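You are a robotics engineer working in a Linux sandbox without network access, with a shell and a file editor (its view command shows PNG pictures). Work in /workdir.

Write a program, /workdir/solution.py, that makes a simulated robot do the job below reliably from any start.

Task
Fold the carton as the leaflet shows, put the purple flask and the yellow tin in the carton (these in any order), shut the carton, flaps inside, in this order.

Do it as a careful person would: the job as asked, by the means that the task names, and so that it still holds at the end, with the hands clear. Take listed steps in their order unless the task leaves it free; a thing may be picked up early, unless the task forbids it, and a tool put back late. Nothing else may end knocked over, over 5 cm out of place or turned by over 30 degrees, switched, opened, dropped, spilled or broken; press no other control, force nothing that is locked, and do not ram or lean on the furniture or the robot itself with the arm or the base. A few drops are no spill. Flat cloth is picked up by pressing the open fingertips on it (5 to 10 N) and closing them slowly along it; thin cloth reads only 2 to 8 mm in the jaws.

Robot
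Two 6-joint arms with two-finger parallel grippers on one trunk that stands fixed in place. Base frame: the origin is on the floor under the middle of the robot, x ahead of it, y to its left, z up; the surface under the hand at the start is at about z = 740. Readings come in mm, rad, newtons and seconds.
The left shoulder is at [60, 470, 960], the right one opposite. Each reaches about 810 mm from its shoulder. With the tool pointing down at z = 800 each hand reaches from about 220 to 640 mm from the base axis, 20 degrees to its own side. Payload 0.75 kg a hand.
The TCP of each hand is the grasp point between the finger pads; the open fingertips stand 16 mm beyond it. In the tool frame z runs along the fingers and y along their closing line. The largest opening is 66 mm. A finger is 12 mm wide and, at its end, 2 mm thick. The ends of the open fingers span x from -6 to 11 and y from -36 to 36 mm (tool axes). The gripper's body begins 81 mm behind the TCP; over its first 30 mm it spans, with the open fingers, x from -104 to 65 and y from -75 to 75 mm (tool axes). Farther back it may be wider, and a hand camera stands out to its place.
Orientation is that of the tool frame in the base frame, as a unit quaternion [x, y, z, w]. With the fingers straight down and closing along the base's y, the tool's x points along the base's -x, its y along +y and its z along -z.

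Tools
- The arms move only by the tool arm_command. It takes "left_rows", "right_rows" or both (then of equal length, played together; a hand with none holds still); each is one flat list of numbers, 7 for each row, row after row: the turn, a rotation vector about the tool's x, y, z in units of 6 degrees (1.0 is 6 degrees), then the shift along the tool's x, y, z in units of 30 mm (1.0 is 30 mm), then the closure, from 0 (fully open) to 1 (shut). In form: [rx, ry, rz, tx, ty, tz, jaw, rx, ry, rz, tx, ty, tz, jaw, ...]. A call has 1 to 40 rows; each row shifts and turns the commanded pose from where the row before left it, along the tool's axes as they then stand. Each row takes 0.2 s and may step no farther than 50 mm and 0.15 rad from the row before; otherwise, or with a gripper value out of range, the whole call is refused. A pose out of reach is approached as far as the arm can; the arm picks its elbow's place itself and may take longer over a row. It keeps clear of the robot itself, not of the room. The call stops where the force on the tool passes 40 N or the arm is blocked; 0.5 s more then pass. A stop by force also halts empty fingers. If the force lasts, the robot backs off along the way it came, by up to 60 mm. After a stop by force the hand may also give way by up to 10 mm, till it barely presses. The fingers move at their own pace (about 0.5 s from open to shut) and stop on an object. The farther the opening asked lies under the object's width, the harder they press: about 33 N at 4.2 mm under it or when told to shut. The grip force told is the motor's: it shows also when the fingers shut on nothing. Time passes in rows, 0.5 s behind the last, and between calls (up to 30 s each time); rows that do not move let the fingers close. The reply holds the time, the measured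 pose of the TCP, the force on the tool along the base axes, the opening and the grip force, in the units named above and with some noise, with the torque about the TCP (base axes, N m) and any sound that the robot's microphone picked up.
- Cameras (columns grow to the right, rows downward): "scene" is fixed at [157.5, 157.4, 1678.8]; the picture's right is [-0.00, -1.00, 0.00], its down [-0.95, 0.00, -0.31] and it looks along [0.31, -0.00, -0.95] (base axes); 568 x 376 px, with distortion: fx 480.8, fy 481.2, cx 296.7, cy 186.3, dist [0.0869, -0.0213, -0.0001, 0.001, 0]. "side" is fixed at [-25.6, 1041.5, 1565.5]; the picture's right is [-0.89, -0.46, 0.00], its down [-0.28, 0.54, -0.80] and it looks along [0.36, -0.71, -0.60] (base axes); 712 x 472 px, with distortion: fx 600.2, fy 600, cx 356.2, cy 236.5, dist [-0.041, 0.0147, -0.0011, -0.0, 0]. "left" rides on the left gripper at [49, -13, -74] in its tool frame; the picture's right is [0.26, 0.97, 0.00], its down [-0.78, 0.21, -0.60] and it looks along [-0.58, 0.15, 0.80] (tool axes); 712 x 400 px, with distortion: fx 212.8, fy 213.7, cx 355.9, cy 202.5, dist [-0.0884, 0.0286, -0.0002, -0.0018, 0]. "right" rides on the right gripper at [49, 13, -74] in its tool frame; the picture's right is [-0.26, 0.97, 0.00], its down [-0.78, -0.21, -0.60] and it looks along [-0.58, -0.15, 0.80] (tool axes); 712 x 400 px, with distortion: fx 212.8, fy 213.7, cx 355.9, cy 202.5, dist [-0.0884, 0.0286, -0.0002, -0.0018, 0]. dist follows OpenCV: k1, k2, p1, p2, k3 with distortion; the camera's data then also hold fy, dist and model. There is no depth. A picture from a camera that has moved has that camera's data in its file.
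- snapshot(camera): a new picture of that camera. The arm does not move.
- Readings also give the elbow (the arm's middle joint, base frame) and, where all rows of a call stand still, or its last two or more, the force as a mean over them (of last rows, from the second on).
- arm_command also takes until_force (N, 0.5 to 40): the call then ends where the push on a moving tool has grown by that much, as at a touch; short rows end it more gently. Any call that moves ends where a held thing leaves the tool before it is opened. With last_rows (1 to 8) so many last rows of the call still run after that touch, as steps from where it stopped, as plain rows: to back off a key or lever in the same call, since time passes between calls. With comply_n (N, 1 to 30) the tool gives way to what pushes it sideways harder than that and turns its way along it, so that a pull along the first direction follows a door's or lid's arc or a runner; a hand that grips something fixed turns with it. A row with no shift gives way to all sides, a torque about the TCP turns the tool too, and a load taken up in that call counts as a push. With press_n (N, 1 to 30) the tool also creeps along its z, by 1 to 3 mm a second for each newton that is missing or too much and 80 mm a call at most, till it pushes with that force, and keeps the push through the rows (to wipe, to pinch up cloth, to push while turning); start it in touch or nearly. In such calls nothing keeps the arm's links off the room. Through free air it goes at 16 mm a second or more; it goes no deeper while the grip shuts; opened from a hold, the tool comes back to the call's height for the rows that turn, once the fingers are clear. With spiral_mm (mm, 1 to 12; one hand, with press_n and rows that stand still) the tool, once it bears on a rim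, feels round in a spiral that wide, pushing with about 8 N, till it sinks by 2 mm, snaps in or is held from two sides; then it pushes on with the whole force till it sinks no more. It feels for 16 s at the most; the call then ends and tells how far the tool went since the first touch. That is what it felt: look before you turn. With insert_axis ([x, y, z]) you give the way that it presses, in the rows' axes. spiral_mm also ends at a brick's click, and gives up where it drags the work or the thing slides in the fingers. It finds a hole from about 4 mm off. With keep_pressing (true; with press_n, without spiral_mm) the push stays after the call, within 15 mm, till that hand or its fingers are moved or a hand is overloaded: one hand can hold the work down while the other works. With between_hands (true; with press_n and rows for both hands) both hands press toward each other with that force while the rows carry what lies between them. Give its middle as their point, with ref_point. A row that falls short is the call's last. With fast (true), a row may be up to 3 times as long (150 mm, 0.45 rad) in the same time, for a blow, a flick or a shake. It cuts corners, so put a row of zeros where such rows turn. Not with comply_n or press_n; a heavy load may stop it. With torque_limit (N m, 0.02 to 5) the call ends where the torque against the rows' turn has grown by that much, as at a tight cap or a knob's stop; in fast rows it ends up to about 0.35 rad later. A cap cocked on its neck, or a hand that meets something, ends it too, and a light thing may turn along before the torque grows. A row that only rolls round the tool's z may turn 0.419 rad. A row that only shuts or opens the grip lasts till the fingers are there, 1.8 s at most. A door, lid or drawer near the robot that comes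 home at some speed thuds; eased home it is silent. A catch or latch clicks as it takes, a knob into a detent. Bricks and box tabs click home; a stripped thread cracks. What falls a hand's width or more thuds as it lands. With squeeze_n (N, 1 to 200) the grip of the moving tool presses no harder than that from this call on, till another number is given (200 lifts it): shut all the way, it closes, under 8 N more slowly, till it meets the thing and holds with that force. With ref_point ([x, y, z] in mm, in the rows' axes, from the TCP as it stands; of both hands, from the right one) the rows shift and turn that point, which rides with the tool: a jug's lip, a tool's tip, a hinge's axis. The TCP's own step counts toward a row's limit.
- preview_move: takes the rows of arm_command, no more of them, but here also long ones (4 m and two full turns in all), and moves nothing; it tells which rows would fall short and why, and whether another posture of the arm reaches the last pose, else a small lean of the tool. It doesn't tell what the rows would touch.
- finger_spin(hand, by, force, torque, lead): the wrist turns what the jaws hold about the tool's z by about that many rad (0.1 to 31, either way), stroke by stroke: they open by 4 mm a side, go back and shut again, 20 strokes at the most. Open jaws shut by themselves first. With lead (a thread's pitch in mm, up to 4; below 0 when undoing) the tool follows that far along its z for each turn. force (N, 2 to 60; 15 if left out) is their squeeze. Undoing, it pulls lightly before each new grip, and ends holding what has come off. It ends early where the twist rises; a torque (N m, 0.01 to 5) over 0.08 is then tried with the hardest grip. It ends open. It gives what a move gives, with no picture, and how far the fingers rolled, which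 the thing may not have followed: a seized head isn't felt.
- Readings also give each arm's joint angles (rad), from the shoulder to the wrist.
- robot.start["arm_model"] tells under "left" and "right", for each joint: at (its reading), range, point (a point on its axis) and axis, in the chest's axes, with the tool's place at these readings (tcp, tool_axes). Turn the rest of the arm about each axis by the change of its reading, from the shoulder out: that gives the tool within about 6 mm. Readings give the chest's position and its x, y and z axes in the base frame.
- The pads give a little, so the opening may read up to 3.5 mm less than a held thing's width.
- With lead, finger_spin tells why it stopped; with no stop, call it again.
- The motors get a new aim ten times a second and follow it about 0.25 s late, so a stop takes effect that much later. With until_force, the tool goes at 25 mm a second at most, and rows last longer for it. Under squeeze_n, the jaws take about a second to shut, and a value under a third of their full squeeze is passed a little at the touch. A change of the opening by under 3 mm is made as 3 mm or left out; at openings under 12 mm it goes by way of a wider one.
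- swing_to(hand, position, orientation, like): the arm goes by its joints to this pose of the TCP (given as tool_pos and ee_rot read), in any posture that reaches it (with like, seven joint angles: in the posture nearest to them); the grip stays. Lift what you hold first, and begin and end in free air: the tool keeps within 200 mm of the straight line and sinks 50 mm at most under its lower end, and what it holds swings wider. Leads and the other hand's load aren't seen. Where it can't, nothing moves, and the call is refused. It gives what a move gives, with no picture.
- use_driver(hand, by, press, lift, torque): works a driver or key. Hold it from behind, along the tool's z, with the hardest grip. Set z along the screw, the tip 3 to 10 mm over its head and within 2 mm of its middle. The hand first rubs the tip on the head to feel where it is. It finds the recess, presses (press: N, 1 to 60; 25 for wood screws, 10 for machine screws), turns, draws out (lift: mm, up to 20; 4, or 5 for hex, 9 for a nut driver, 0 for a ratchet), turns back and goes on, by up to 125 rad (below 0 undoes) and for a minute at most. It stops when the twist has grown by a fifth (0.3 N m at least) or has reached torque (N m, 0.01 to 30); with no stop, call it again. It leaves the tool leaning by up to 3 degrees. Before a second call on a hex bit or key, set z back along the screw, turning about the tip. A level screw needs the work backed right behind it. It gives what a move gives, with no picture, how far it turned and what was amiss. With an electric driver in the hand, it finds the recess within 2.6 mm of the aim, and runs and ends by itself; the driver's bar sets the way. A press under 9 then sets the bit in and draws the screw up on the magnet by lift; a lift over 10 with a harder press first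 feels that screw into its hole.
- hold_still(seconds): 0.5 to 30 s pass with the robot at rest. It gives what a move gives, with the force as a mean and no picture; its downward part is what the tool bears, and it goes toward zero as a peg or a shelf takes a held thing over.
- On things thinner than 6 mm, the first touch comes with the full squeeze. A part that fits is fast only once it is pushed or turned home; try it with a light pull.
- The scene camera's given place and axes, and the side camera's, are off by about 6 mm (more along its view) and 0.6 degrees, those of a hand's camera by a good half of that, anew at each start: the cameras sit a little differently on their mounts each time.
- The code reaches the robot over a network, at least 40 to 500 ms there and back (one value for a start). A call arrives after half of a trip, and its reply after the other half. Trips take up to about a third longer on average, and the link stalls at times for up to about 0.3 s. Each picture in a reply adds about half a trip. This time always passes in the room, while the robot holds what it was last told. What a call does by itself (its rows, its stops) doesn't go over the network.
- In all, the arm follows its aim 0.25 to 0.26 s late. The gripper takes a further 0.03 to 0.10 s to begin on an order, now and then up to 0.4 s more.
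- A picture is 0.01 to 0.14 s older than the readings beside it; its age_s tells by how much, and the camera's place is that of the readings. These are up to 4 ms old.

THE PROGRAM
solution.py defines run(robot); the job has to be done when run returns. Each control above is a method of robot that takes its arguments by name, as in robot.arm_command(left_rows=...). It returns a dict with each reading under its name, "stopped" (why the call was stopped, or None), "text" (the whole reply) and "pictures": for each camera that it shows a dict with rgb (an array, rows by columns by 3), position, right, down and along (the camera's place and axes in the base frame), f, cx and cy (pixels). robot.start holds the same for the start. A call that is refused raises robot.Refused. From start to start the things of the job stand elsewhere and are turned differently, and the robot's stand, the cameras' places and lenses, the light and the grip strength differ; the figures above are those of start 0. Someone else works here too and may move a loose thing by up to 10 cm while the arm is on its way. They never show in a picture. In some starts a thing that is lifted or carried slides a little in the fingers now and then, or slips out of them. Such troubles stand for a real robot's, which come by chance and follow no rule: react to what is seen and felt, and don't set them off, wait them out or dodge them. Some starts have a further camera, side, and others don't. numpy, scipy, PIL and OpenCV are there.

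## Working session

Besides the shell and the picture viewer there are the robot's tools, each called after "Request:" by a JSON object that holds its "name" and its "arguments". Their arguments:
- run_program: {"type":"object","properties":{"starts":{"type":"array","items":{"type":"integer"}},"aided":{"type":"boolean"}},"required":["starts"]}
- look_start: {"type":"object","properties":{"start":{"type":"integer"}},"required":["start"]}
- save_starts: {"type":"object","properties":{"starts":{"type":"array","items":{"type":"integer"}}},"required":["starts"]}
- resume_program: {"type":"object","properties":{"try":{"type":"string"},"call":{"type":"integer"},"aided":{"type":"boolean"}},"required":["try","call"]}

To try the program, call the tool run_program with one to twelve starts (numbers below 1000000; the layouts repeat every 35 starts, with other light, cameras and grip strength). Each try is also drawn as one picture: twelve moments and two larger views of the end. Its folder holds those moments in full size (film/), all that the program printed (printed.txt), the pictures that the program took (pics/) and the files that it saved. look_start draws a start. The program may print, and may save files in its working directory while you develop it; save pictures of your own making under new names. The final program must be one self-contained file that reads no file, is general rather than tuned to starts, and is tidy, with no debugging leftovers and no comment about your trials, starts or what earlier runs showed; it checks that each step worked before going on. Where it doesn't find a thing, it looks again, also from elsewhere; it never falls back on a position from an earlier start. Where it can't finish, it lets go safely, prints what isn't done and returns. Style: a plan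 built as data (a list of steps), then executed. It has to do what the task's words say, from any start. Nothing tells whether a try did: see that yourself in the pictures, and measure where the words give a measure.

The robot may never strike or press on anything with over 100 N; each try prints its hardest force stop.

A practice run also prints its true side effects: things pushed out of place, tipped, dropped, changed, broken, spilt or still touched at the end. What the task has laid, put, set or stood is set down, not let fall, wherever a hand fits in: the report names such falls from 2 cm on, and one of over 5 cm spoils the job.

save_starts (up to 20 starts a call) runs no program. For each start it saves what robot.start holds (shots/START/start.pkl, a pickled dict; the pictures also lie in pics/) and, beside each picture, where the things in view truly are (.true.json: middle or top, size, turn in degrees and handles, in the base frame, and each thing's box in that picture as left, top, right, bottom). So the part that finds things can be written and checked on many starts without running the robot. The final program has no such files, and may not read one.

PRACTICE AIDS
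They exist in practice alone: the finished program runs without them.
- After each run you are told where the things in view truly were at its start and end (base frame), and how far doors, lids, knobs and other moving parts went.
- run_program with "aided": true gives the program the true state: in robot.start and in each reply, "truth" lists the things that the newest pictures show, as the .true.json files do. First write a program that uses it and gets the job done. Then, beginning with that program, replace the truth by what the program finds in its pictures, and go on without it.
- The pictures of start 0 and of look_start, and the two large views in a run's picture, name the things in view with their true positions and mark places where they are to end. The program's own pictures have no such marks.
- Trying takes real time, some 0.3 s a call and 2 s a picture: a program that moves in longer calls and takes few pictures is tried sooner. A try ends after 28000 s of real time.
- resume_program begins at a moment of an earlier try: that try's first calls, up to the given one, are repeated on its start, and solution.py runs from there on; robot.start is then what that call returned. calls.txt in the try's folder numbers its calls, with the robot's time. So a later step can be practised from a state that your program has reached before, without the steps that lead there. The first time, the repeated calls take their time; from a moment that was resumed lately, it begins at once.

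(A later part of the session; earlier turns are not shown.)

```bash
cd /workdir; cat src/4_arm.py
```

```text
# ---------------------------------------------------------------- the arms

HANDS = ('left', 'right')
JOINTS = [0, 1, 3, 4, 5, 6]
OPENING = 66.0
TIP = np.array([2.5, 0, 16])
FINGER = np.array([(x, y, z) for z, xs, ys in ((16, (-3, 8), (0, 2)), (-50, (-15, 22), (-3, 38)), (-75, (-25, 22), (-5, 45)))
                   for x in xs for y in ys], float)

# Per joint: stiffness (N m/rad), sag under the arm's weight (rad/N m), the friction's dead band (rad, and rad/N m),
# the give that the readings miss (rad/N m) and the load's share in turning the friction round.
STIFF = np.array([150, 265, 240, 55, 90, 15.])
SAG = np.array([0, 2.4, 1.5, 5, 2, 0]) / 1000
BAND = np.array([3, 8, 4, 3, 4.6, 3.8]) / 1000
BAND_LOAD = np.array([0, 1.2, 1, 0, 0, 0]) / 1000
FLEX = np.radians([0, -.025, .06, .1, .05, 0])
GIVE = np.array([1, 1, 1.5, 2, 2, 2]) / 1000


def attitude(toward, tilt, camera):
    """The tool leans by tilt from straight down, its fingers toward one way, its camera on another side."""
    z = unit(toward) * sin(tilt) - Z * cos(tilt)
    x = unit(camera - z * np.dot(camera, z))
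    return np.column_stack([x, np.cross(z, x), z])


def fingertip(R, way, gap=OPENING):
    """The inner edge of the end of that finger which lies toward way, in the tool's frame."""
    return TIP + np.sign(R[:, 1] @ way) * gap / 2 * Y


class Chain:
    """An arm's kinematics."""

    def __init__(self, model, chest):
        self.at = np.array(model['at'])[JOINTS]
        self.range = np.array(model['range'])[JOINTS]
        self.point = np.array(model['point'])[JOINTS] + chest
        self.axis = np.array([unit(model['axis'][j]) for j in JOINTS])
        self.tcp = np.array(model['tcp']) + chest
        self.R = squared_up(np.array(model['tool_axes']).T)

    def forward(self, q):
        """The tool's place and axes, its Jacobian and a point of each joint."""
        R, t, points, axes = np.eye(3), np.zeros(3), np.empty((6, 3)), np.empty((6, 3))
        for j in range(6):
            points[j], axes[j] = R @ self.point[j] + t, R @ self.axis[j]
            R = R @ spun(self.axis[j] * (q[j] - self.at[j]))
            t = points[j] - R @ self.point[j]
        p = R @ self.tcp + t
        return p, R @ self.R, np.vstack([np.cross(axes, p - points).T, axes.T]), points

    def inverse(self, p, R, q):
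        scale = np.array([1, 1, 1, 200, 200, 200.])
        for _ in range(60):
            p1, R1, J, _ = self.forward(q)
            miss = np.r_[p - p1, cv2.Rodrigues(R @ R1.T)[0].ravel()] * scale
            if np.linalg.norm(miss) < .02:
                break
            J = J * scale[:, None]
            step = np.linalg.solve(J.T @ J + 20 * np.eye(6), J.T @ miss)
            q = np.clip(q + step / max(1, np.abs(step).max() / .3), *self.range.T)
        return q, np.linalg.norm(miss)

    def weight(self, q):
        """The torques (N m) that the arm's own weight puts on its joints."""
        _, R, J, points = self.forward(q)
        shoulder, elbow, wrist = points[[1, 2, 4]]
        places = np.array([shoulder, shoulder + .74 * (elbow - shoulder), elbow + .35 * (wrist - elbow),
                           elbow + .84 * (wrist - elbow), wrist + R[:, 2] * 47, wrist + R[:, 2] * 95 - R[:, 0] * 12])
        masses = np.array([0, .8, .79, .32, .41, .75])[:, None]
        moment = np.cumsum((masses * places)[::-1], 0)[::-1] - np.cumsum(masses[::-1], 0)[::-1] * points
        return -9.81e-3 * (J[3] * moment[:, 1] - J[4] * moment[:, 0])


class Arm:
    """Turns wishes for a point of the tool (place, force) into rows, allowing for sag, friction and give."""

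    def __init__(self, name, start):
        self.name, self.side = name, 1 if name == 'left' else -1
        self.chain = Chain(start['arm_model'][name], np.array(start['chest position']))
        self.calibrated, self.offset, self.way, self.wrench, self.load = np.zeros((5, 6))
        self.tip, self.gap, self.clench, self.rows = TIP, OPENING, OPENING, []
        (p, R), (eye, axes) = self.read(start), View.given(start['pictures'][name])
        self.given_mount = self.mount = R.T @ (eye - p), axes @ R
        self.aim, self.sent = self.q, (p, R, 0)

    def read(self, reply):
        p, R = np.array(reply[self.name + '_tool_pos']), Rot.from_quat(reply[self.name + '_ee_rot']).as_matrix()
        self.q = self.chain.inverse(p, R, np.array(reply[self.name + '_joint angles'])[JOINTS])[0]
        self.opening = reply[self.name + '_opening']
        return p, R

    def pose(self, q):
        return self.chain.forward(q + self.offset + FLEX * self.chain.weight(q))[:3]

    def wish(self):
        p, R, _ = self.pose(self.aim)
        return p + R @ self.tip

    def stretch(self, P, R):
        """How far from its shoulder, seen from above, the wrist is when the fingertips are at P."""
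        return np.linalg.norm((P - 216 * R[:, 2] - self.chain.point[1])[..., :2], axis=-1)

    def solve(self, p, R, q):
        q, miss = self.chain.inverse(p, R, q + self.offset)
        q = q - self.offset
        return q - FLEX * self.chain.weight(q), miss

    def posture(self, p, R):
        way = p - 200 * R[:, 2] - self.chain.point[1]
        waist = -self.side * math.atan2(way[1], way[0])
        found = [self.solve(p, R, np.array([waist, .5, 1.5, a, .9, b])) for a in (-.8, .8) for b in (-1.5, 1.5)]
        return min([q for q, miss in found if miss < 1 and q[4] > 0], key=lambda q: abs(q[3]) + .3 * abs(q[5]), default=None)

    def jaw(self):
        return np.clip(1 - min(self.gap, self.clench) / OPENING, 0, 1)

    def row(self, q, gap, wrench):
        _, R, J, _ = self.chain.forward(q)
        g = self.chain.weight(q)
        load = J.T @ np.r_[wrench[:3] / 1000, wrench[3:] + np.cross(R @ self.tip, wrench[:3]) / 1000]
        self.way = np.clip(self.way + (q - self.aim + GIVE * (load - self.load)) / .0007, -1, 1)
        self.aim, self.gap, self.wrench, self.load = q, gap, wrench, load
        p1, R1 = self.chain.forward(q - SAG * g + (BAND + BAND_LOAD * np.abs(g)) * self.way + load / STIFF)[:2]
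        p0, R0, _ = self.rows[-1] if self.rows else self.sent
        spin = rotvec(R0.T @ R1)
        n = int(max(np.linalg.norm(spin) / .145, np.linalg.norm(p1 - p0) / 48)) + 1
        self.rows += [(p0 + (p1 - p0) * s, R0 @ spun(spin * s), self.jaw()) for s in np.arange(1, n + 1) / n]

    def to(self, P=None, R=None, tip=None, gap=None, force=None, twist=0.0, step=20, rows=1):
        """Queues a straight move of the tool's point tip to P, the force on the work changing evenly."""
        p0, R0, _ = self.pose(self.aim)
        tip0, gap0, wrench0 = self.tip, self.gap, self.wrench
        gap = gap0 if gap is None else gap
        if tip is None:
            tip = tip0 * [1, (gap + 1e-6) / (gap0 + 1e-6), 1]
        else:
            tip0 = np.array(tip, float) * [1, (gap0 + 1e-6) / (gap + 1e-6), 1]
        P0 = p0 + R0 @ tip0
        P, R = P0 if P is None else P, R0 if R is None else R
        wrench = wrench0 if force is None else np.r_[force, 0, 0, twist]
        spin = rotvec(R0.T @ R)
        n = math.ceil(max(rows, np.linalg.norm(P - P0) / step, np.linalg.norm(spin) / .08,
                          np.linalg.norm(wrench - wrench0) / 4) - 1e-6)
        for s in np.arange(1, n + 1) / n:
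            Rk, self.tip = R0 @ spun(spin * s), tip0 + (tip - tip0) * s
            q, miss = self.solve(P0 + (P - P0) * s - Rk @ self.tip, Rk, self.aim)
            expect(miss < 1, f'the {self.name} hand cannot reach {P.round()}')
            self.row(q, gap0 + (gap - gap0) * s, wrench0 + (wrench - wrench0) * s)

    def swing(self, P, R, tip=TIP, gap=OPENING):
        """Queues a move through free air along which the joints turn evenly."""
        self.tip = np.array(tip, float)
        q0, q1 = self.aim, self.posture(P - R @ self.tip, R)
        expect(q1 is not None, f'the {self.name} hand cannot reach {P.round()}')
        n = math.ceil(max(1, np.abs((q1 - q0) / [.07, .07, .08, .12, .12, .12]).max()))
        for s in np.arange(1, n + 1) / n:
            self.row(q0 + (q1 - q0) * s, gap, np.zeros(6))

    def wait(self, rows):
        self.rows += [(*(self.rows[-1] if self.rows else self.sent)[:2], self.jaw())] * rows

    def encode(self, rows):
        flat = []
        for p, R, jaw in rows:
            p0, R0, _ = self.sent
            flat += [*np.degrees(rotvec(R0.T @ R)) / 6, *R0.T @ (p - p0) / 30, jaw]
            self.sent = p, R, jaw
        return [float(v) for v in flat]


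class Rig:
    """Both arms and the link to the robot."""

    def __init__(self, robot):
        self.robot, self.clicks = robot, 0
        self.arms = [Arm(name, robot.start) for name in HANDS]

    def read(self, reply):
        self.clicks += len(re.findall(r'\bclick\b', reply['text']))
        for arm in self.arms:
            arm.read(reply)

    def command(self, arm, p, R):
        """Makes this the pose that the arm's next rows count from."""
        arm.sent = p, R, arm.jaw()
        self.read(self.robot.swing_to(hand=arm.name, position=p.tolist(), orientation=Rot.from_matrix(R).as_quat().tolist(),
                                      like=np.insert(arm.q, 2, 0).tolist()))

    def anchor(self):
        """Drops what is queued and starts afresh from where the hands are."""
        for arm in self.arms:
            arm.aim, arm.rows = arm.q, []
            arm.way, arm.wrench, arm.load = np.zeros((3, 6))
            self.command(arm, *arm.chain.forward(arm.q - SAG * arm.chain.weight(arm.q))[:2])

    def align(self):
        n = max(len(arm.rows) for arm in self.arms)
        for arm in self.arms:
            arm.wait(n - len(arm.rows))
        return n

    def play(self, carrying=False, **options):
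        """Sends the queued rows. Card that gives way in the jaws stops a call; the rest is then sent again."""
        moving = [arm for arm in self.arms if arm.rows]
        n, first, rows = self.align(), 0, {}
        for arm in self.arms:
            rows[arm], arm.rows = arm.rows, []
        while first < n:
            reply = self.robot.arm_command(
                **{arm.name + '_rows': arm.encode(rows[arm][first:first + 40]) for arm in moving}, **options)
            self.read(reply)
            if 'left the tool' in (reply['stopped'] or '') and not carrying:
                first += max(int(re.search(r'row (\d+)', reply['text'])[1]) - 1, 1)
                for arm in self.arms:
                    self.command(arm, *rows[arm][first - 1][:2])
            else:
                expect(not reply['stopped'], f"a move was cut short: {reply['stopped']}")
                expect('out of reach' not in reply['text'], 'a move went out of reach')
                first += 40

    def pause(self, seconds):
        self.play()
        self.read(self.robot.hold_still(seconds=seconds))

    def picture(self, camera):
        self.play()
        return self.robot.snapshot(camera=camera)['pictures'][camera]
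```

```bash
cd /workdir; cat src/5_eyes.py src/6_hands.py
```

```text
# ---------------------------------------------------------------- keeping track of things

SLACK = np.radians([.2, .2, .25, .35, .3, .7])
CORNER = np.array([7.3, OPENING / 2, 16])

# One picture of the flat blank: the joints, and the camera's pose in the carton's frame with its covariance.
Sighting = namedtuple('Sighting', 'arm q view p R covariance')


def eye_jacobian(arm, q):
    _, R, J = arm.pose(q)
    return np.vstack([J[:3] + np.cross(J[3:].T, R @ arm.mount[0]).T, J[3:]])


def finger_corners(arm, views):
    """Where a corner of each open fingertip lies in this hand's pictures."""
    background, lens = np.max([view.rgb[..., 1] for view in views], 0), views[0].placed(*arm.given_mount)
    found = []
    for mirror in ([1, 1, 1], [1, -1, 1]):
        corner, *edges = lens.project((CORNER + [[0, 0, 0], [-5, 0, 0], [1, 1.5, -5]]) * mirror)
        uv = corner + np.dstack(np.meshgrid(*[np.arange(-32, 32, .25)] * 2))
        patch = sample(background, uv)
        _, labels, stats, _ = cv2.connectedComponentsWithStats((patch < np.percentile(patch, [2, 70]).mean()).astype(np.uint8))
        finger = uv[labels == 1 + stats[1:, cv2.CC_STAT_AREA].argmax()]
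        found.append(finger[(finger @ sum(unit(corner - edge) for edge in edges)).argmax()])
    return np.array(found)


def calibrate(arms, sightings, guess):
    """Finds the joints' offsets, the cameras' mounts and the blank's place that best explain the sightings."""
    doubt = np.r_[np.tile(np.r_[np.radians([1.2, .8, .8, 2.5, 1.2, 2.5]), [3.5] * 3, [.006] * 3], 2), 15, 15, 1.5]
    views = {arm: [s.view for s in sightings if s.arm is arm] for arm in arms}
    corners = {arm: finger_corners(arm, views[arm]) for arm in arms}
    bent, weights = [s.q + FLEX * s.arm.chain.weight(s.q) for s in sightings], []
    for s in sightings:
        J = eye_jacobian(s.arm, s.q) * SLACK * .6
        weights.append(np.linalg.inv(np.linalg.cholesky(.3 * s.covariance + J @ J.T + np.diag([.2] * 3 + [.001] * 3) ** 2)))

    def adopt(z):
        x = z * doubt
        for arm, own in zip(arms, x[:24].reshape(2, 12)):
            arm.calibrated = arm.offset = own[:6]
            arm.mount = arm.given_mount[0] + own[6:9], spun(own[9:]) @ arm.given_mount[1]
        return guess.moved(*x[24:])

    def misses(z):
        frame, parts = adopt(z), [z]
        for s, q, weight in zip(sightings, bent, weights):
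            p, R = s.arm.chain.forward(q + s.arm.offset)[:2]
            turn = cv2.Rodrigues(R @ s.arm.mount[1].T @ s.R @ frame.R.T)[0].ravel()
            parts.append(weight @ np.r_[p + R @ s.arm.mount[0] - frame(s.p), turn])
        for arm in arms:
            seen = views[arm][0].placed(*arm.mount).project(CORNER * [[1, 1, 1], [1, -1, 1]])
            parts.append((seen - corners[arm]).ravel() / .6)
        return np.concatenate(parts)

    best = least_squares(misses, np.zeros(len(doubt)), loss='soft_l1', f_scale=2)
    expect(np.median(abs(best.fun)) < 1.5, 'the pictures of the blank do not agree')
    return adopt(best.x)


class Eyes:
    """Knows where the carton and the things for it are, how far its creases are bent and where the table is free."""

    def __init__(self, rig):
        self.rig, self.twist = rig, np.zeros(6)
        self.carton, self.tin, self.flask = Thing('carton', blank()), Thing('yellow tin', TIN), Thing('purple flask', FLASK)
        self.room = Map((150, 750), (-500, 560), 4)
        self.free = np.zeros(self.room.size, bool)

    def fixed_view(self, camera='scene'):
        view = View(self.rig.picture(camera))
        return view.placed(*view.twisted(self.twist)) if camera == 'scene' else view

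    def hand_view(self, arm):
        picture = self.rig.picture(arm.name)
        eye, axes = View.given(picture)
        R = axes.T @ arm.given_mount[1]
        arm.q, arm.offset = arm.chain.inverse(eye - R @ arm.given_mount[0], R, arm.q)[0], arm.calibrated
        p, R, _ = arm.pose(arm.q)
        fingers = [p + ((FINGER + arm.opening / 2 * Y) * [1, s, 1]) @ R.T for s in (1, -1)]
        return View(picture, (p + R @ arm.mount[0], arm.mount[1] @ R.T), fingers)

    def spot(self, view, thing, guess=Frame(450, 0), span=300):
        """Looks for a thing within span of the guess, however it is turned, and tells whether it is there."""
        round_ = thing is self.tin
        frame, score = search(view, thing, guess, span, [0] if round_ else range(0, 360, 6))
        frame, score = search(view, thing, frame, 8, [0] if round_ else np.arange(-5, 5.1, 1))
        if score > .5:
            thing.frame = frame
        return score > .5

    def sight(self, arm):
        """Takes the camera's pose from a picture of the flat blank, if that shows it well."""
        view, doubt = self.hand_view(arm), np.diag([15] * 3 + [.07] * 3)
        frame = search(view, self.carton, self.carton.frame, 40, range(-8, 9, 2))[0]
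        found = fit(view, self.carton, frame, doubt, np.zeros(3), steps=(6, 6, 4, 3, 2, 1, 1, .5, .5))
        if found.agreed > 50 and found.denied < .1 * found.agreed:
            p, R = view.twisted(found.twist)
            return Sighting(arm, arm.q, view, frame.local(p), R @ frame.R, doubt @ found.covariance @ doubt)

    def follow(self, view, camera_doubt, unsure=()):
        """Brings the carton's place up to date from a view; gives the fit, or None if the view does not show it."""
        bent = {name: 3 for name, angle in self.carton.angles.items() if angle and name not in unsure}
        for span in (0, 25, 120):
            guess = search(view, self.carton, self.carton.frame, span, range(-12, 13, 2))[0] if span else self.carton.frame
            found = fit(view, self.carton, guess, camera_doubt, np.array([5, 5, 2]), bent, unsure, (3, 2, 1, 1, .5))
            if found.agreed > 20 and found.denied < .2 * found.agreed:
                self.carton.frame = found.frame
                return found

    def look(self, arm, *unsure):
        """Finds the carton with a hand's camera, and so also where that hand is; gives the view."""
        view = self.hand_view(arm)
        found = self.follow(view, eye_jacobian(arm, arm.q) * SLACK, unsure)
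        expect(found, f'the {arm.name} camera does not show the carton')
        arm.offset = arm.calibrated + found.shift * SLACK
        return view.placed(*view.twisted(found.twist))

    def measure(self, view, name, low=0, high=135):
        """Finds how far a crease is bent."""
        self.carton.angles[name] = best_angle(view, self.carton, name, np.arange(low, high + 1, 1.5))
        return self.carton.angles[name]

    def chart(self, view):
        """Adds the bare table that this view shows to the free room, with what the job's own things cover."""
        bare = view.table.copy()
        for thing in (self.carton, self.tin, self.flask):
            bare |= grown(thing.draw(view.project(thing.frame(thing.shape()[:2])), view.size), 5) > 0
        seen = sample(bare, view.project(self.room.points())) > .5
        self.free |= grown(1 - grown(seen, 1), 1) == 0


# ---------------------------------------------------------------- what the hands can do

class Crease(namedtuple('Crease', 'name point out width stiff curl', defaults=(4.5, 0))):
    """A point of a crease and the panel beyond it; stiff is the push at its edge per 100 degrees, curl a strip between."""

    def axes(self, angle):
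        return self.out * cos(angle) + Z * sin(angle), Z * cos(angle) - self.out * sin(angle)

    def outside(self, angle, reach):
        """The point of the panel's outer face that far from the crease."""
        along, across = self.axes(angle)
        return self.point + Z * HALF + self.curl * self.axes(angle / 2)[0] + along * reach - across * HALF


class Hands:
    """Moves that the job's steps are made of."""

    def __init__(self, robot):
        self.rig = Rig(robot)
        self.eyes = Eyes(self.rig)
        self.left, self.right = self.rig.arms
        self.angles = self.eyes.carton.angles

    @property
    def frame(self):
        return self.eyes.carton.frame

    def other(self, arm):
        return self.right if arm is self.left else self.left

    def nearer(self, P):
        return self.left if P[1] > 0 else self.right

    def rise(self, arm, height):
        if arm.wrench.any():
            arm.to(force=[0, 0, 0])
        P = arm.wish()
        if P[2] < TABLE + height - 5:
            arm.to(np.r_[P[:2], TABLE + height], step=15)

    def park(self, *arms):
        """Takes the hands, one after the other, up and out to their own sides."""
        for arm in arms:
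            P = np.array([330, arm.side * 470, TABLE + 230])
            if np.linalg.norm(arm.wish() - P) > 30:
                self.rig.align()
                self.rise(arm, 120)
                arm.swing(P, attitude(X, 0, -X))
        self.rig.align()

    def views(self):
        """Views of the whole work place, for as long as they are asked for: the fixed cameras', then the hands'."""
        self.park(*self.rig.arms)
        for camera in ('scene', 'side'):
            if camera in self.rig.robot.start['pictures']:
                yield self.eyes.fixed_view(camera)
        for x in (330, 440):
            for arm in self.rig.arms:
                arm.swing(np.array([x, arm.side * 90, TABLE + 230]), attitude(X, 18, -X))
                arm.wait(2)
                view = self.eyes.hand_view(arm)
                self.park(arm)
                yield view

    def find(self, *things):
        for view in self.views():
            things = [thing for thing in things if not self.eyes.spot(view, thing)]
            if not things:
                return view
        raise Trouble(f'the {things[0].name} is not to be seen')

    def hover(self, spot, camera=None):
        """Brings the nearer hand's camera over a spot of the carton, the other hand being parked."""
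        arm = self.nearer(self.frame(*spot, 0))
        camera = arm.side * Y if camera is None else camera
        self.rig.align()
        self.rise(arm, 120)
        arm.swing(self.frame(*spot, 135), self.frame.R @ attitude(-camera, 10, camera))
        arm.wait(2)
        return arm

    def inspect(self, spot, names, camera=None, high=135):
        """Looks how far these creases are bent; the hands must be off the carton."""
        self.park(self.other(self.nearer(self.frame(*spot, 0))))
        arm = self.hover(spot, camera)
        view = self.eyes.look(arm, *names)
        self.park(arm)
        return [self.eyes.measure(view, name, high=high) for name in names]

    def hold(self, arm, spot, tilt=45, gap=OPENING, press=20):
        """Presses both fingertips on the carton, coming from the arm's own side."""
        arm.swing(self.frame(*spot, 110), self.frame.R @ attitude(-arm.side * Y, tilt, arm.side * Y), [8, 0, 16], gap)
        arm.to(self.frame(*spot, 50))
        arm.wait(2)
        self.eyes.look(arm)
        arm.to(self.frame(*spot, 15), self.frame.R @ attitude(-arm.side * Y, tilt, arm.side * Y))
        arm.to(self.frame(*spot, THICK), step=4)
        arm.to(force=-press * Z)
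        self.rig.align()

    def prise(self, arm, c, camera, peak):
        """Lifts a flat panel a little: one finger pins the card, the other squeezes the edge and the hand rolls."""
        f, out = self.frame, self.frame.R @ c.out
        edge = f(c.outside(0, c.width))

        def hand(roll, gap, way):
            R = f.R @ attitude(c.out, roll, camera)
            return R, fingertip(R, way, gap), gap

        arm.to(edge + 5 * out + 8 * Z, *hand(-5, OPENING, out))
        arm.to(edge + 5 * out, step=4)
        arm.to(force=-4 * Z)
        arm.to(edge, force=-4 * Z - 4 * out, step=2)
        arm.to(force=-18 * Z - 4 * out)
        for k in range(1, 8):
            arm.to(edge, *hand(-5 + .8 * k, OPENING - 3.2 * k, out))
            arm.wait(2)
            self.rig.play(squeeze_n=11)
            gripped = arm.opening > arm.gap + 1.2
            if gripped:
                break
        if gripped:
            pin, lead = c.outside(0, c.width - arm.opening) + Z * THICK, .8 * k - 2.8
            arm.clench = arm.opening - 10
            for angle in range(0, peak + 1, 6):
                v = c.outside(angle, c.width) - pin
                roll = math.degrees(math.atan2(v[2], v @ c.out)) + .4 * (angle == 0) + lead
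                arm.to(f(pin), *hand(roll, np.linalg.norm(v), -out), force=-20 * Z - 8 * out, rows=2)
            arm.wait(10)
            self.rig.play()
            gripped = arm.opening > arm.clench + 1.5
        arm.clench = OPENING
        arm.to(gap=OPENING, force=-6 * Z, rows=3)
        arm.to(edge + 5 * out + (4 + c.width * sin(peak)) * Z, force=[0, 0, 0], tip=hand(0, OPENING, out)[1])
        arm.to(edge + 6 * out + 25 * Z, *hand(-5, OPENING, out))
        arm.wait(2)
        self.rig.play(squeeze_n=200)
        return gripped

    def lift_edge(self, arm, c, camera, peak=30):
        """Comes to a panel's edge and sees to it that a fingertip fits under it."""
        R = self.frame.R @ attitude(c.out, -5, camera)
        arm.swing(self.frame(c.outside(0, c.width + 6) + 100 * Z), R, fingertip(R, self.frame.R @ c.out))
        arm.to(self.frame(c.outside(0, c.width + 6) + 25 * Z))
        arm.wait(2)
        self.eyes.look(arm)
        for _ in range(3):
            if self.angles[c.name] > 8:
                return
            if self.prise(arm, c, camera, peak):
                self.angles[c.name] = .63 * (peak - 12)
            self.eyes.look(arm)
        expect(self.angles[c.name] > 8, f'the edge of the {c.name} does not come up')

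    def sweep(self, arm, c, hand, first, last):
        """Carries a raised panel from one angle to another with a fingertip that comes from under its edge."""
        f, most = self.frame, c.width / 2 - 6
        for angle in np.linspace(first, last, int(abs(last - first) / 7) + 2):
            along, across = c.axes(angle)
            depth = np.interp(angle, [45, 80], [min(c.outside(first, c.width)[2], most), most])
            P = c.outside(angle, c.width) - depth * (Z + c.out * .17 if angle < 80 else along)
            force = c.stiff * angle / 100 * across - np.interp(angle, [10, 40, 75], [5, 4, 0]) * along
            arm.to(f(P), *hand(angle), force=f.R @ force * (last > first), step=6)

    def overbend(self, arm, c, hand, peak):
        """Bends a raised panel so far past its place, and so long, that it springs back to that place."""
        f, holder, first = self.frame, self.other(arm), min(self.angles[c.name], 60)
        holder.to(force=-20 * Z + 3 * f.R @ c.out)
        arm.to(f(c.outside(0, c.width + 6) + 8 * Z), *hand(first))
        arm.to(f(c.outside(0, c.width + 4) + Z), step=3)
        self.sweep(arm, c, hand, first, peak)
        self.rig.pause(5)
        self.sweep(arm, c, hand, peak, .55 * peak)
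        arm.to(arm.wish() + f.R @ c.out * 6)
        self.rise(arm, 70)
        holder.to(force=-20 * Z)
        self.angles[c.name] = .63 * (peak - 12)
        self.rig.play()

    def open_hand(self, c, camera):
        """For sweep: the outer of the open fingers pushes, the other one stands over the carton."""
        def hand(angle):
            R = self.frame.R @ rot(np.cross(camera, Z), np.interp(angle, [15, 70], [0, 15])) @ attitude(-c.out, 6, camera)
            return R, fingertip(R, self.frame.R @ c.out), OPENING
        return hand

    def shut_hand(self, arm, c, camera):
        """For sweep: the shut fingers push from outside. The hand is first turned that way."""
        def hand(angle):
            R = self.frame.R @ attitude(-c.out, np.interp(angle, [30, 100], [30, 40]), camera)
            return R, fingertip(R, -self.frame.R @ c.out, 6), 3
        arm.to(self.frame(c.outside(0, c.width + 12) + 45 * Z))
        arm.swing(self.frame(c.outside(0, c.width + 12) + 40 * Z), *hand(0))
        return hand

    def turn_ear(self, arm, s, peak):
        """Bends the ear at this arm's end of a side wall (s: 1 for the far one) with a fingertip on its outside."""
        t = arm.side

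        def pose(angle, wide=0):
            R = self.frame.R @ rot(Y, 6 * (s < 0)) @ attitude(-t * Y, 18, -t * Y)
            pivot = np.array([s * np.interp(angle, [90, 130], [86, 82]), t * 71, 22])
            along, across = t * Y * cos(angle) - s * X * sin(angle), -t * Y * sin(angle) - s * X * cos(angle)
            P = pivot + along * (34 - .105 * angle) - across * 7.4 + s * X * (2.5 + wide)
            gap = np.interp(angle, [112, 140], [94, 82.4]) - s * P[0] if angle > 90 else 20 + angle / 9
            return self.frame(P), R, fingertip(R, -s * self.frame.R[:, 0], gap), gap

        P, *hand = pose(0, 12)
        arm.swing(P + 70 * Z, *hand)
        arm.to(P + 35 * Z)
        arm.wait(2)
        self.eyes.look(arm)
        arm.to(*pose(0, 12), step=12)
        for angle in np.linspace(0, peak, 16):
            arm.to(*pose(angle))
        self.rig.pause(5)
        for angle in (140, 125, 112, 112, 95, 85):
            arm.to(*pose(angle))
        self.rise(arm, 80)
```

```bash
cd /workdir; sed -n 1,290p src/7_job.py
```

```text
# ---------------------------------------------------------------- the job

# Where the carton may lie for some steps: how near to the robot, the areas that must be free (X from and to, Y from and
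# to), and where wrists pass (the arm's side, 0 for the nearer one; X; Y; how far from its shoulder it may be there).
Station = namedtuple('Station', 'nearest areas wrists')
LID_AREAS = [(-70, 85, 0, 283), (-70, 110, 119, 245)]
FOR_FAR_SIDE = Station(295, LID_AREAS + [(-70, 122, -160, 120), (120, 150, -45, 45)], [(0, 109, 25, 555)])
FOR_EARS = Station(358, LID_AREAS + [(-70, 122, -160, 120), (-135, -70, -40, 40)],
                   [(0, 6, 25, 555), (1, 98, 172, 572), (-1, 98, -172, 572), (1, 0, 138, 555), (-1, 0, -138, 555)])
FOR_FRONT = Station(278, LID_AREAS + [(-70, 85, -175, 0), (-45, 45, -215, -175)], [(-1, 0, 2, 565), (1, 0, 66, 555)])
FOR_LID = Station(350, LID_AREAS + [(-70, 85, -80, 0), (-120, 135, 175, 215), (-45, 45, 283, 400)],
                  [(1, 96, 195, 555), (1, 30, 88, 570), (-1, 0, -4, 555)])

SIDES = {'far': 1, 'near': -1}
BACK = Crease('back', 74 * Y, Y, 38)
GRIP = np.array([2.5, 0, 8])
WIDTH = {'yellow tin': 53, 'purple flask': 42}
BERTH = {'yellow tin': (-27, 27), 'purple flask': (30, 0)}

# Poses for calibration, by the left arm: the fingertips' place from the blank's middle, the lean, the camera's side.
POSES = [((0, 60, 140), X, 15, -X), ((-30, 90, 80), -Y, 35, -X), ((40, 40, 70), Y, 20, -X), ((60, 0, 90), X - Y, 30, Y - X),
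         ((10, -40, 70), -Y, 38, Y), ((50, 70, 80), X, 20, Y), ((-30, 20, 110), -X, 10, Y), ((-10, 110, 90), X, 0, -X),
         ((-30, 60, 90), X, 0, -Y), ((50, 10, 70), X, 25, -Y), ((0, 100, 70), -Y, 18, -Y)]


def on_lid(back, slope, reach, inward=0.0):
    """A point by the lid, that far from its crease, when the back wall and the lid make these angles with the table."""
    along, across = BACK.axes(slope)
    return BACK.point + Z * HALF + BACK.width * BACK.axes(back)[0] + reach * along + inward * across


def on_flap(back, slope, flap, reach, inward=0.0):
    along, across = BACK.axes(slope + flap)
    return on_lid(back, slope, 138) + reach * along + inward * across


class Job(Hands):
    """The steps. Each takes the work as it finds it, and raises Trouble unless it sees that it has done its part."""

    def __init__(self, robot):
        super().__init__(robot)
        self.lead = dict.fromkeys(self.angles, 0.0)

    def survey(self):
        self.rig.anchor()
        self.find(self.eyes.carton, self.eyes.tin, self.eyes.flask)

    def calibrate(self):
        """Learns from pictures of the blank where the hands and the cameras really are."""
        eyes, sightings = self.eyes, []

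        def from_above():
            view = eyes.fixed_view()
            return view, fit(view, eyes.carton, self.frame, np.zeros((6, 6)), np.array([20, 20, 3]), steps=(1, 1, .5, .5))

        before = from_above()[1].frame
        for arm in self.rig.arms:
            mirror = np.array([1, arm.side, 1])
            for place, toward, tilt, camera in POSES:
                R, P = attitude(toward * mirror, tilt, camera * mirror), self.frame(0, 50, 0) + place * mirror
                P[0] = np.clip(P[0], 290, 440)
                while arm.stretch(P, R) > 560:
                    P += [-2, arm.side * 4, 0]
                if arm.posture(P - R @ TIP, R) is not None:
                    arm.swing(P, R)
                    arm.wait(2)
                    sightings.append(eyes.sight(arm))
            self.park(arm)
            expect(sum(1 for s in sightings if s and s.arm is arm) > 4, f'the {arm.name} camera sees too little of the blank')
        view, after = from_above()
        expect(max(before.off(after.frame)) < 2, 'the blank has been moved')
        eyes.carton.frame = calibrate(self.rig.arms, [s for s in sightings if s], self.frame)
        eyes.twist = eyes.twist + fit(view, eyes.carton, self.frame, np.diag([8] * 3 + [.012] * 3), np.zeros(3)).twist

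    def site(self, station, now):
        """The best place for the carton at a station, or the present one if that will do."""
        room = self.eyes.room
        cost = np.maximum(station.nearest - room.x, 0.0)
        for side, dx, dy, reach in station.wrists:
            own = side or np.where(room.y > 0, 1, -1)
            x, y = self.left.chain.point[1, :2]
            cost += np.maximum(np.hypot(room.x + dx - x, room.y + (dy if side else own * dy) - own * y) - reach, 0)
        own = Map((-152, 156), (-400, 404), room.pitch)
        stencil = own.cover(station.areas, Frame(0, 0)).astype(np.float32) * room.pitch ** 2 / 200
        cost += cv2.filter2D(1.0 - self.eyes.free, -1, stencil, borderType=cv2.BORDER_REPLICATE)
        ease = cv2.GaussianBlur(cost, (0, 0), 1.6) + .02 * room.x + .004 * np.hypot(room.x - now.x, room.y - now.y)
        best = np.unravel_index(ease.argmin(), room.size)
        if abs(now.yaw) < 3 and sample(cost, room.cells(now.origin[None]))[0] < cost[best] + 4:
            return now
        return Frame(float(room.x[best]), float(room.y[best]))

    def work_zone(self, stations):
        """The room that the carton and the fingers will take up at these stations and between them."""
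        room, carton, frame = self.eyes.room, self.eyes.carton, self.frame
        zone = np.zeros(room.size, bool)
        for station in stations:
            target = self.site(station, frame)
            zone |= room.cover(station.areas, target)
            for share in np.linspace(0, 1, 8):
                zone |= carton.draw(room.cells(frame.toward(target, share)(carton.shape()[:2])), room.size) > 0
            frame = target
        return zone

    def make_room(self, *stations):
        """Sets the tin and the flask aside where they are in the way."""
        eyes = self.eyes
        for _ in range(4):
            eyes.chart(self.find(eyes.carton, eyes.tin, eyes.flask))
            zone = self.work_zone(stations)
            clear = eyes.room.clearance(zone)
            gaps = {item: sample(clear, eyes.room.cells(item.frame(item.shape()[0]))).min() for item in (eyes.tin, eyes.flask)}
            item = min(gaps, key=gaps.get)
            if gaps[item] > 6:
                return
            self.set_aside(item, zone)
        raise Trouble(f'the {item.name} stays in the way')

    def set_aside(self, item, zone):
        """Carries a thing to the nearest free spot from which the same hand can later take it to the carton."""
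        room, other = self.eyes.room, self.eyes.flask if item is self.eyes.tin else self.eyes.tin
        taken = other.draw(room.cells(other.frame(other.shape()[:2])), room.size)
        clear = np.minimum(room.clearance(zone | ~self.eyes.free), room.clearance(taken > 0) - 20)
        if item is self.eyes.flask:
            clear = cv2.erode(clear, np.ones((1, 70 // room.pitch)))
        spots = {}
        for arm in self.rig.arms:
            stretch = arm.stretch(room.points(), attitude(-arm.side * Y, 24, arm.side * Y))
            cost = np.maximum(WIDTH[item.name] / 2 + 18 - clear, 0) + np.maximum(stretch - 560, 0) + np.maximum(300 - room.x, 0)
            cost += .02 * np.hypot(room.x - item.frame.x, room.y - item.frame.y)
            spots[arm] = room.points(13).reshape(-1, 3)[cost.argmin()], 3 * cost.min()
        arm, tilt = self.pick_up(item, spots, 48)
        passed = np.linspace(item.frame.origin, spots[arm][0]) - other.frame.origin
        height = 10 if np.linalg.norm(passed, axis=1).min() > 120 else 34
        self.carry(arm, tilt, item, [arm.wish() + height * Z, spots[arm][0] + height * Z, spots[arm][0]])

    def grasps(self, item, targets, steepest):
        """The ways (arm, heading, tilt) to take a thing and to set it down at that arm's target, the easiest first."""
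        other, found = self.eyes.flask if item is self.eyes.tin else self.eyes.tin, []
        P, rim = item.frame(0, 0, 13), other.frame(other.shape()[1])
        skews = [(turn, 0) for turn in range(0, 360, 15)] if item is self.eyes.tin else [
            (end + skew, abs(skew)) for end in (0, 180) for skew in (0, -11, 11, -22, 22)]
        for arm, (target, cost) in targets.items():
            for turn, skew in skews:
                way = rot(Z, item.frame.yaw + turn) @ Y
                for tilt in range(12, steepest + 1, 6):
                    R, there = attitude(way, tilt, -way), attitude(-arm.side * Y, tilt, arm.side * Y)
                    low = [P + 40 * R[:, 1], P - 40 * R[:, 1]] + [P - 105 * way] * (tilt > 30)
                    crowded = min(np.linalg.norm((rim - point)[:, :2], axis=1).min() for point in low) < 18
                    if max(arm.stretch(P, R), np.max(arm.stretch(target, there))) < 572:
                        found.append((cost + tilt + 1.5 * skew + 60 * crowded + 8 * arm.side * way[1], arm, way, tilt, R))
        return ((arm, way, tilt) for _, arm, way, tilt, R in sorted(found, key=lambda grasp: grasp[0])
                if arm.posture(P - R @ GRIP, R) is not None)

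    def pick_up(self, item, targets, steepest):
        """Takes hold of a thing after a look from close by; gives the arm and the hand's tilt."""
        arm, way, tilt = next(self.grasps(item, targets, steepest), (None,) * 3)
        expect(arm, f'the {item.name} is out of reach')
        R, planned = attitude(way, tilt, -way), item.frame
        arm.swing(planned(0, 0, 130) - 50 * way, R, GRIP)
        arm.to(planned(0, 0, 13) - 75 * R[:, 2])
        arm.wait(2)
        expect(self.eyes.spot(self.eyes.hand_view(arm), item, planned, 110), f'the {item.name} has gone')
        shift, turn = planned.off(item.frame)
        expect(shift < 20 and (item is self.eyes.tin or turn < 15), f'the {item.name} has been moved')
        R = R if item is self.eyes.tin else rot(Z, item.frame.yaw - planned.yaw) @ R
        arm.to(item.frame(0, 0, 13) - 40 * R[:, 2], R)
        arm.to(item.frame(0, 0, 13), step=8)
        arm.wait(1)
        arm.to(gap=WIDTH[item.name], rows=4)
        arm.clench = 0
        arm.wait(3)
        self.rig.play()
        expect(abs(arm.opening - WIDTH[item.name] + 1) < 5, f'the {item.name} is not in the fingers')
        return arm, tilt

    def carry(self, arm, tilt, item, path):
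        """Takes the held thing along a path, turning it along the carton on the second leg, and sets it down."""
        start = arm.wish()
        try:
            arm.to(path[0], step=8)
            arm.to(path[1], attitude(-arm.side * Y, tilt, arm.side * Y))
            for P in path[2:-1]:
                arm.to(P)
            arm.to(path[-1] + 6 * Z, step=10)
            arm.to(path[-1], force=-2 * Z, step=3)
            self.rig.play(carrying=True)
            expect(arm.opening > WIDTH[item.name] - 6, f'the {item.name} has slipped out')
        except Trouble:
            self.rig.anchor()
            if arm.opening > WIDTH[item.name] - 6:
                self.rise(arm, 13 + 46)
                arm.to(start + 46 * Z)
                arm.to(start, step=8)
                self.rig.play(carrying=True)
            raise
        arm.clench = OPENING
        arm.to(gap=WIDTH[item.name] + 9, rows=3)
        arm.wait(2)
        self.rise(arm, 70)
        self.park(arm)

    def slide(self, station):
        """Slides the carton to a station under two fingertips."""
        target, spot = self.site(station, self.frame), (0, 30 if self.angles['far side'] else 55)
        for _ in range(5):
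            f = self.frame
            if self.site(station, f) is f:
                return
            goal = f.toward(target, min(1, 40 / (f.off(target)[1] + 1)))
            arm = self.nearer(f(*spot, 0) + goal(*spot, 0))
            self.park(self.other(arm))
            self.hold(arm, spot, tilt=20, press=12)
            f = self.frame
            way, turn = goal(*spot, 0) - f(*spot, 0), wrapped(goal.yaw - f.yaw)
            arm.to(force=-12 * Z + 4 * way / max(np.linalg.norm(way), 5), twist=.3 * np.clip(turn / 3, -1, 1))
            arm.to(goal(*spot, THICK), rot(Z, turn) @ arm.pose(arm.aim)[1], step=6, rows=abs(turn) / 2)
            arm.wait(2)
            self.rise(arm, 110)
            arm.wait(2)
            self.eyes.carton.frame = goal
            self.eyes.look(arm)
        raise Trouble('the carton does not slide to its place')

    def judge(self, spot, names, least, most, camera=None):
        """Checks that these creases rest between two angles; the next try goes farther or less far if not."""
        for name, angle in zip(names, self.inspect(spot, names, camera)):
            if angle > 45 and not least <= angle <= most:
                self.lead[name] = np.clip(self.lead[name] + (least + most) / 2 - angle, -12, 12)
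        for name in names:
            expect(least <= self.angles[name] <= most, f'the {name} rests at {self.angles[name]:.0f} degrees')

    def fold_side(self, where):
        s, arm = SIDES[where], self.nearer(self.frame.origin)
        c, camera = Crease(where + ' side', np.array([81.5 * s, 25 * arm.side, 0]), s * X, 38), -arm.side * Y
        self.park(arm)
        self.hold(self.other(arm), (-20 * s, -25 * arm.side))
        self.lift_edge(arm, c, camera)
        self.overbend(arm, c, self.open_hand(c, camera), 143 + self.lead[c.name])
        self.park(arm)
        self.judge((0, 0), [c.name], 77, 100)

    def fold_ears(self, end):
        arm, names = self.left if end == 'back' else self.right, [f'{where} {end} ear' for where in SIDES]
        self.park(arm)
        self.hold(self.other(arm), (0, -5 * arm.side), tilt=40, gap=54)
        for name, s in zip(names, SIDES.values()):
            if self.angles[name] < 75:
                self.turn_ear(arm, s, 153 + self.lead[name])
                self.angles[name] = 87
        self.park(arm)
        self.judge((0, 71 * arm.side), names, 75, 102)

    def curl_front(self):
        """Bends the inner wall and the strip that will be the front wall's top."""
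        arm, c = self.right, Crease('inner', -112 * Y, -Y, 35, 2.8, 7)
        self.park(self.left)
        self.lift_edge(arm, c, -X, 48)
        hand = self.shut_hand(arm, c, -X)
        self.hold(self.left, (0, -78), gap=30)
        self.eyes.look(arm, 'top')
        self.angles['inner'] = 15
        self.overbend(arm, c, hand, 135)
        self.angles.update(top=63, inner=15)
        self.park(arm, self.left)
        self.inspect((0, -110), ['top', 'inner'], -X)
        expect(self.angles['top'] + self.angles['inner'] > 55, 'the inner wall has not come up')

    def close_front(self):
        """Raises the front wall with one finger while the other rolls the inner wall over the ears."""
        arm, wall = self.right, Crease('front', -74 * Y, -Y, 38)

        def hand(tilt, gap):
            R = self.frame.R @ attitude(Y, tilt, -X)
            return R, fingertip(R, -self.frame.R[:, 1], gap), gap

        self.hold(self.left, (0, 40), gap=18)
        arm.swing(self.frame(0, -175, 110), *hand(40, OPENING))
        arm.to(self.frame(0, -165, 45))
        arm.wait(2)
        self.eyes.look(arm)
        f, self.rig.clicks = self.frame, 0
        arm.to(f(0, -130, 10), *hand(40, OPENING))
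        arm.to(f(0, -120, 1), step=4)
        arm.to(f(0, -107, 1), force=f.R @ [0, 2, 0], step=4)
        for angle in range(20, 93, 8):
            depth = np.interp(angle, [20, 46], [12, 0])
            P = wall.outside(angle, np.interp(angle, [20, 46], [38, 26])) + depth * np.array([0, sin(44), -cos(44)])
            arm.to(f(P), *hand(np.interp(angle, [40, 92], [40, 58]), OPENING), force=f.R @ wall.axes(angle)[1] * angle / 15, step=5)
```

```bash
cd /workdir; sed -n 290,520p src/7_job.py; cat src/8_plan.py
```

```text
            arm.to(f(P), *hand(np.interp(angle, [40, 92], [40, 58]), OPENING), force=f.R @ wall.axes(angle)[1] * angle / 15, step=5)
        arm.to(f(0, -75.4, 28), *hand(58, 44), rows=3)
        self.rig.play(squeeze_n=14)
        for height, tilt, gap, push, down in ((28, 44, 37, 5, 2), (28, 26, 31, 3, 7), (27, 10, 29, 3, 9), (22, 0, 29, 3, 9),
                                              (14, -3, 29, 4, 7), (6, -3, 29, 4, 3), (6, -3, 20, 3, 1), (6, -3, 14, 3, 1),
                                              (6, -3, 10, 3, 1)):
            arm.to(f(0, -75.4 + min(tilt, 0) * .5, height), *hand(tilt, gap), force=f.R @ [0, push, -down], rows=4)
            self.rig.play(squeeze_n=200)
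        arm.clench = 0
        arm.wait(6)
        self.rig.play()
        arm.clench = OPENING
        for gap in (14, 20, 30):
            arm.to(gap=gap, force=[0, 0, 0], rows=3)
            self.rig.play()
        arm.to(f(0, -85, 14))
        arm.to(f(0, -90, 70))
        self.angles.update(front=88, top=80, inner=95)
        self.park(arm, self.left)
        self.judge((0, -60), ['front'], 78, 100, -X)

    def lock_front(self):
        """Presses on the front wall's top till the tabs have clicked into their slots."""
        arm = self.right
        arm.swing(self.frame(0, -69, 100), self.frame.R @ attitude(Y, 10, -Y), TIP, 60)
        arm.wait(2)
        self.eyes.look(arm)
        arm.to(self.frame(0, -69, 48))
        arm.to(self.frame(0, -69, 42), step=3)
        for force in (5, 10, 15):
            if self.rig.clicks < 2:
                arm.to(force=-force * Z)
                arm.wait(3)
                self.rig.play()
        self.park(arm)
        expect(self.rig.clicks >= 2, 'the tabs have not clicked home')
        self.angles.update(front=89, top=85, inner=94)

    def fold_wings(self):
        arm, names = self.left, [where + ' wing' for where in SIDES]
        self.park(arm)
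        self.hold(self.right, (0, 130), gap=30)
        for name, s in zip(names, SIDES.values()):
            if self.angles[name] < 89:
                c = Crease(name, np.array([77 * s, 195, 0]), s * X, 29.5)
                self.lift_edge(arm, c, -Y)
                self.overbend(arm, c, self.open_hand(c, -Y), 156 + self.lead[name])
                self.angles[name] = 98
                arm.to(self.frame(100 * s, 270, 80))
        self.park(arm)
        self.judge((0, 190), names, 89, 125)

    def fold_flap(self):
        arm, c = self.left, Crease('flap', 250 * Y, Y, 30, 5)
        self.hold(self.right, (0, 130), gap=30)
        self.lift_edge(arm, c, -X)
        self.overbend(arm, c, self.shut_hand(arm, c, -X), 88 + self.lead['flap'])
        self.park(arm)
        self.judge((0, 230), ['flap'], 38, 66, -X)

    def loosen_back(self):
        """Pulls the lid up by its flap, so that it stays off the table for a finger to get under it."""
        arm, flap = self.left, self.angles['flap']

        def pose(back, slope, reach=25):
            return self.frame(on_flap(back, slope, flap, reach)), self.frame.R @ attitude(-Y, 90 - flap - slope, -X)

        self.hold(self.right, (0, 0), gap=50)
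        slope = self.angles['back'] + self.angles['lid']
        arm.swing(*pose(slope, slope, 110), [2.5, 0, 0], 26)
        arm.to(*pose(slope, slope, 65))
        arm.wait(2)
        self.eyes.look(arm)
        arm.to(*pose(slope, slope), step=10)
        arm.to(gap=0)
        arm.wait(4)
        self.rig.play()
        for slope in np.arange(slope + 4, 61, 4):
            arm.to(*pose(.8 * slope, slope), force=self.frame.R @ BACK.axes(slope)[0] * np.interp(slope, [0, 20], [2, 5]), step=10)
        self.rig.pause(3)
        for slope in range(56, 27, -4):
            arm.to(*pose(.95 * slope, slope), force=[0, 0, 0], step=10)
        arm.wait(2)
        self.rig.play()
        arm.to(gap=36)
        arm.wait(3)
        self.rig.play()
        arm.to(*pose(.95 * slope, slope, 75))
        self.angles['back'] = 19
        self.park(arm)
        self.judge((0, 120), ['back'], 12, 35, -X)

    def stowed(self, item):
        x, y, _ = abs(self.frame.local(item.frame(item.shape()[0]))).max(0)
        return x < 73 and y < 63

    def stow(self, name):
        """Carries a thing over the far wall and sets it on the carton's floor."""
        item = self.eyes.tin if name == 'yellow tin' else self.eyes.flask

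        def paths():
            return {arm: (self.frame([(130, 65 * arm.side, 46), (*BERTH[name], 46), (*BERTH[name], THICK)]) + 13 * Z, 0)
                    for arm in self.rig.arms}

        self.eyes.chart(self.find(self.eyes.carton, item))
        if not self.stowed(item):
            if not any(self.grasps(item, paths(), 24)):
                self.set_aside(item, self.work_zone([FOR_LID]))
                self.find(item)
            self.eyes.look(self.hover((0, 0)))
            self.park(*self.rig.arms)
            arm, tilt = self.pick_up(item, paths(), 24)
            self.carry(arm, tilt, item, [arm.wish() + 36 * Z, *paths()[arm][0]])
        arm = self.hover((0, 0))
        seen = self.eyes.spot(self.eyes.look(arm), item, self.frame, 70)
        self.park(arm)
        expect(seen and self.stowed(item), f'the {name} does not lie on the floor of the carton')

    def raise_lid(self):
        """The right hand holds the near wall while the left one pushes the lid over, nearly down."""
        left, right = self.rig.arms

        def pinch(back):
            R = self.frame.R @ attitude(Y, 42, -Y)
            return self.frame(-81.5, -22, 20) - back * R[:, 2], R

        right.swing(*pinch(130), TIP, 24)
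        right.to(*pinch(55))
        right.wait(2)
        self.eyes.look(right)
        right.to(*pinch(0), step=8)
        right.wait(2)
        self.rig.play()
        right.to(gap=0)
        right.wait(4)
        right.to(force=-6 * Z)
        left.swing(self.frame(0, 320, 140), self.frame.R @ attitude(-Y, 46, -X), TIP, 0)
        left.to(self.frame(0, 305, 70))
        left.wait(2)
        self.eyes.look(left)
        f = self.frame
        left.to(f(0, 285, 20))
        self.rig.play()
        for slope in range(14, 147, 6):
            lag = max(67 - slope, 0)
            left.to(f(on_lid(min(.85 * slope, 90), slope, 138 - 18 * cos(lag), -HALF - 2 - 18 * sin(lag))), step=14)
        self.rig.pause(4)
        right.to(force=[0, 0, 0])
        right.wait(1)
        self.rig.play()
        right.to(gap=24)
        right.wait(3)
        self.rig.play()
        right.to(*pinch(70), step=12)
        right.to(f(-60, -160, 70))
        self.rig.align()
        for slope in (152, 158, 162):
            left.to(f(on_lid(90, slope, 110, -HALF - 2)), force=-2 * Z, step=5)
        self.angles.update(back=90, lid=72)

    def tuck_flap(self):
        """The right hand bends the flap in and presses the lid down, the left one backing the carton."""
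        left, right = self.rig.arms

        def hand(tilt, way):
            R = self.frame.R @ attitude(Y, tilt, -X)
            return R, fingertip(R, way * self.frame.R[:, 1], 24), 24

        right.swing(self.frame(0, -140, 95), *hand(42, -1))
        right.wait(2)
        self.eyes.look(right, 'back')
        f, P = self.frame, on_flap(90, 162, self.angles['flap'], 19, -HALF)
        right.to(f(P + [0, -10, 20]), *hand(42, -1))
        right.to(f(P), step=4)
        right.wait(2)
        self.rig.align()
        left.to(force=[0, 0, 0])
        for y, z in ((0, 110), (95, 75), (88, 32)):
            left.to(f(0, y, z))
        left.to(f(0, 75.4, 32), step=3)
        left.wait(2)
        self.rig.play()
        for flap in (58, 66, 74, 82, 90, 98, 102):
            push = (flap - 52) * .07
            right.to(f(on_flap(90, 162, flap, 19, -HALF)), force=f.R @ [0, push, -1], step=4)
            left.to(force=f.R @ [0, -push, 0])
            self.rig.align()
        self.rig.play()
        for slope in (164, 166, 168, 170):
            right.to(f(on_flap(90, slope, 102, 19, -HALF)), step=3)
        self.rig.play()
        for slope, tilt in ((172, 30), (174, 20), (176, 10), (178, 5), (180, 0)):
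            right.to(f(on_lid(90, slope, 124, -HALF)), *hand(tilt, 1), force=[0, 0, -2 - (slope - 172) * .7], step=3)
            left.to(force=[0, 0, 0])
            self.rig.align()
        self.rig.pause(3)
        left.to(f(0, 100, 40))
        self.angles.update(back=88, lid=92, flap=88)
        self.park(left, right)

    def shut(self):
        self.raise_lid()
        self.tuck_flap()
        self.rig.pause(4)
        self.judge((0, -20), ['lid'], 86, 100)

    def let_go(self):
        """Frees both hands, wherever they are, and takes them away."""
        self.rig.anchor()
        for arm in self.rig.arms:
            arm.clench = OPENING
            arm.to(gap=min(arm.opening + 10, OPENING), rows=4)
        self.rig.play(squeeze_n=200)
        self.rig.align()
        for arm in self.rig.arms:
            self.rise(arm, 120)
        self.park(*self.rig.arms)
        self.rig.play()


# ---------------------------------------------------------------- the plan

Step = namedtuple('Step', 'name action arguments', defaults=((),))

PLAN = [
    Step('find the blank, the tin and the flask', Job.survey),
    Step('calibrate the hands and cameras', Job.calibrate),
    Step('make room for folding', Job.make_room, (FOR_FAR_SIDE, FOR_EARS, FOR_FRONT, FOR_LID)),
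    Step('slide the blank to where its far side is in reach', Job.slide, (FOR_FAR_SIDE,)),
    Step('fold up the far side', Job.fold_side, ('far',)),
    Step('slide the carton to where its near side is in reach', Job.slide, (FOR_EARS,)),
    Step('fold up the near side', Job.fold_side, ('near',)),
    Step('turn in the back ears', Job.fold_ears, ('back',)),
    Step('turn in the front ears', Job.fold_ears, ('front',)),
    Step('slide the carton to where its front is in reach', Job.slide, (FOR_FRONT,)),
    Step('bend the inner wall', Job.curl_front),
    Step('raise the front wall and roll it over the ears', Job.close_front),
    Step('lock the tabs', Job.lock_front),
    Step('make room for the lid', Job.make_room, (FOR_LID,)),
    Step('slide the carton to where its lid is in reach', Job.slide, (FOR_LID,)),
    Step("fold the lid's wings", Job.fold_wings),
    Step("fold the lid's flap", Job.fold_flap),
    Step('loosen the back crease', Job.loosen_back),
    Step('put the yellow tin in the carton', Job.stow, ('yellow tin',)),
    Step('put the purple flask in the carton', Job.stow, ('purple flask',)),
    Step('shut the carton, flaps inside', Job.shut),
]
TRIES = 4


def attempt(job, step):
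    """Does a step; after trouble it frees the hands, looks for the carton anew and tries again."""
    for tried in range(TRIES):
        try:
            if tried:
                job.let_go()
                job.find(job.eyes.carton)
            step.action(job, *step.arguments)
            job.rig.play()
            return True
        except (Trouble, job.rig.robot.Refused) as trouble:
            print(f'Trouble with "{step.name}": {trouble}')
    return False


def run(robot):
    job = Job(robot)
    for done, step in enumerate(PLAN):
        if not attempt(job, step):
            attempt(job, Step('let go', Job.let_go))
            print('Not done:', '; '.join(step.name for step in PLAN[done:]))
            return
    print('The carton is folded, filled and shut.')
```

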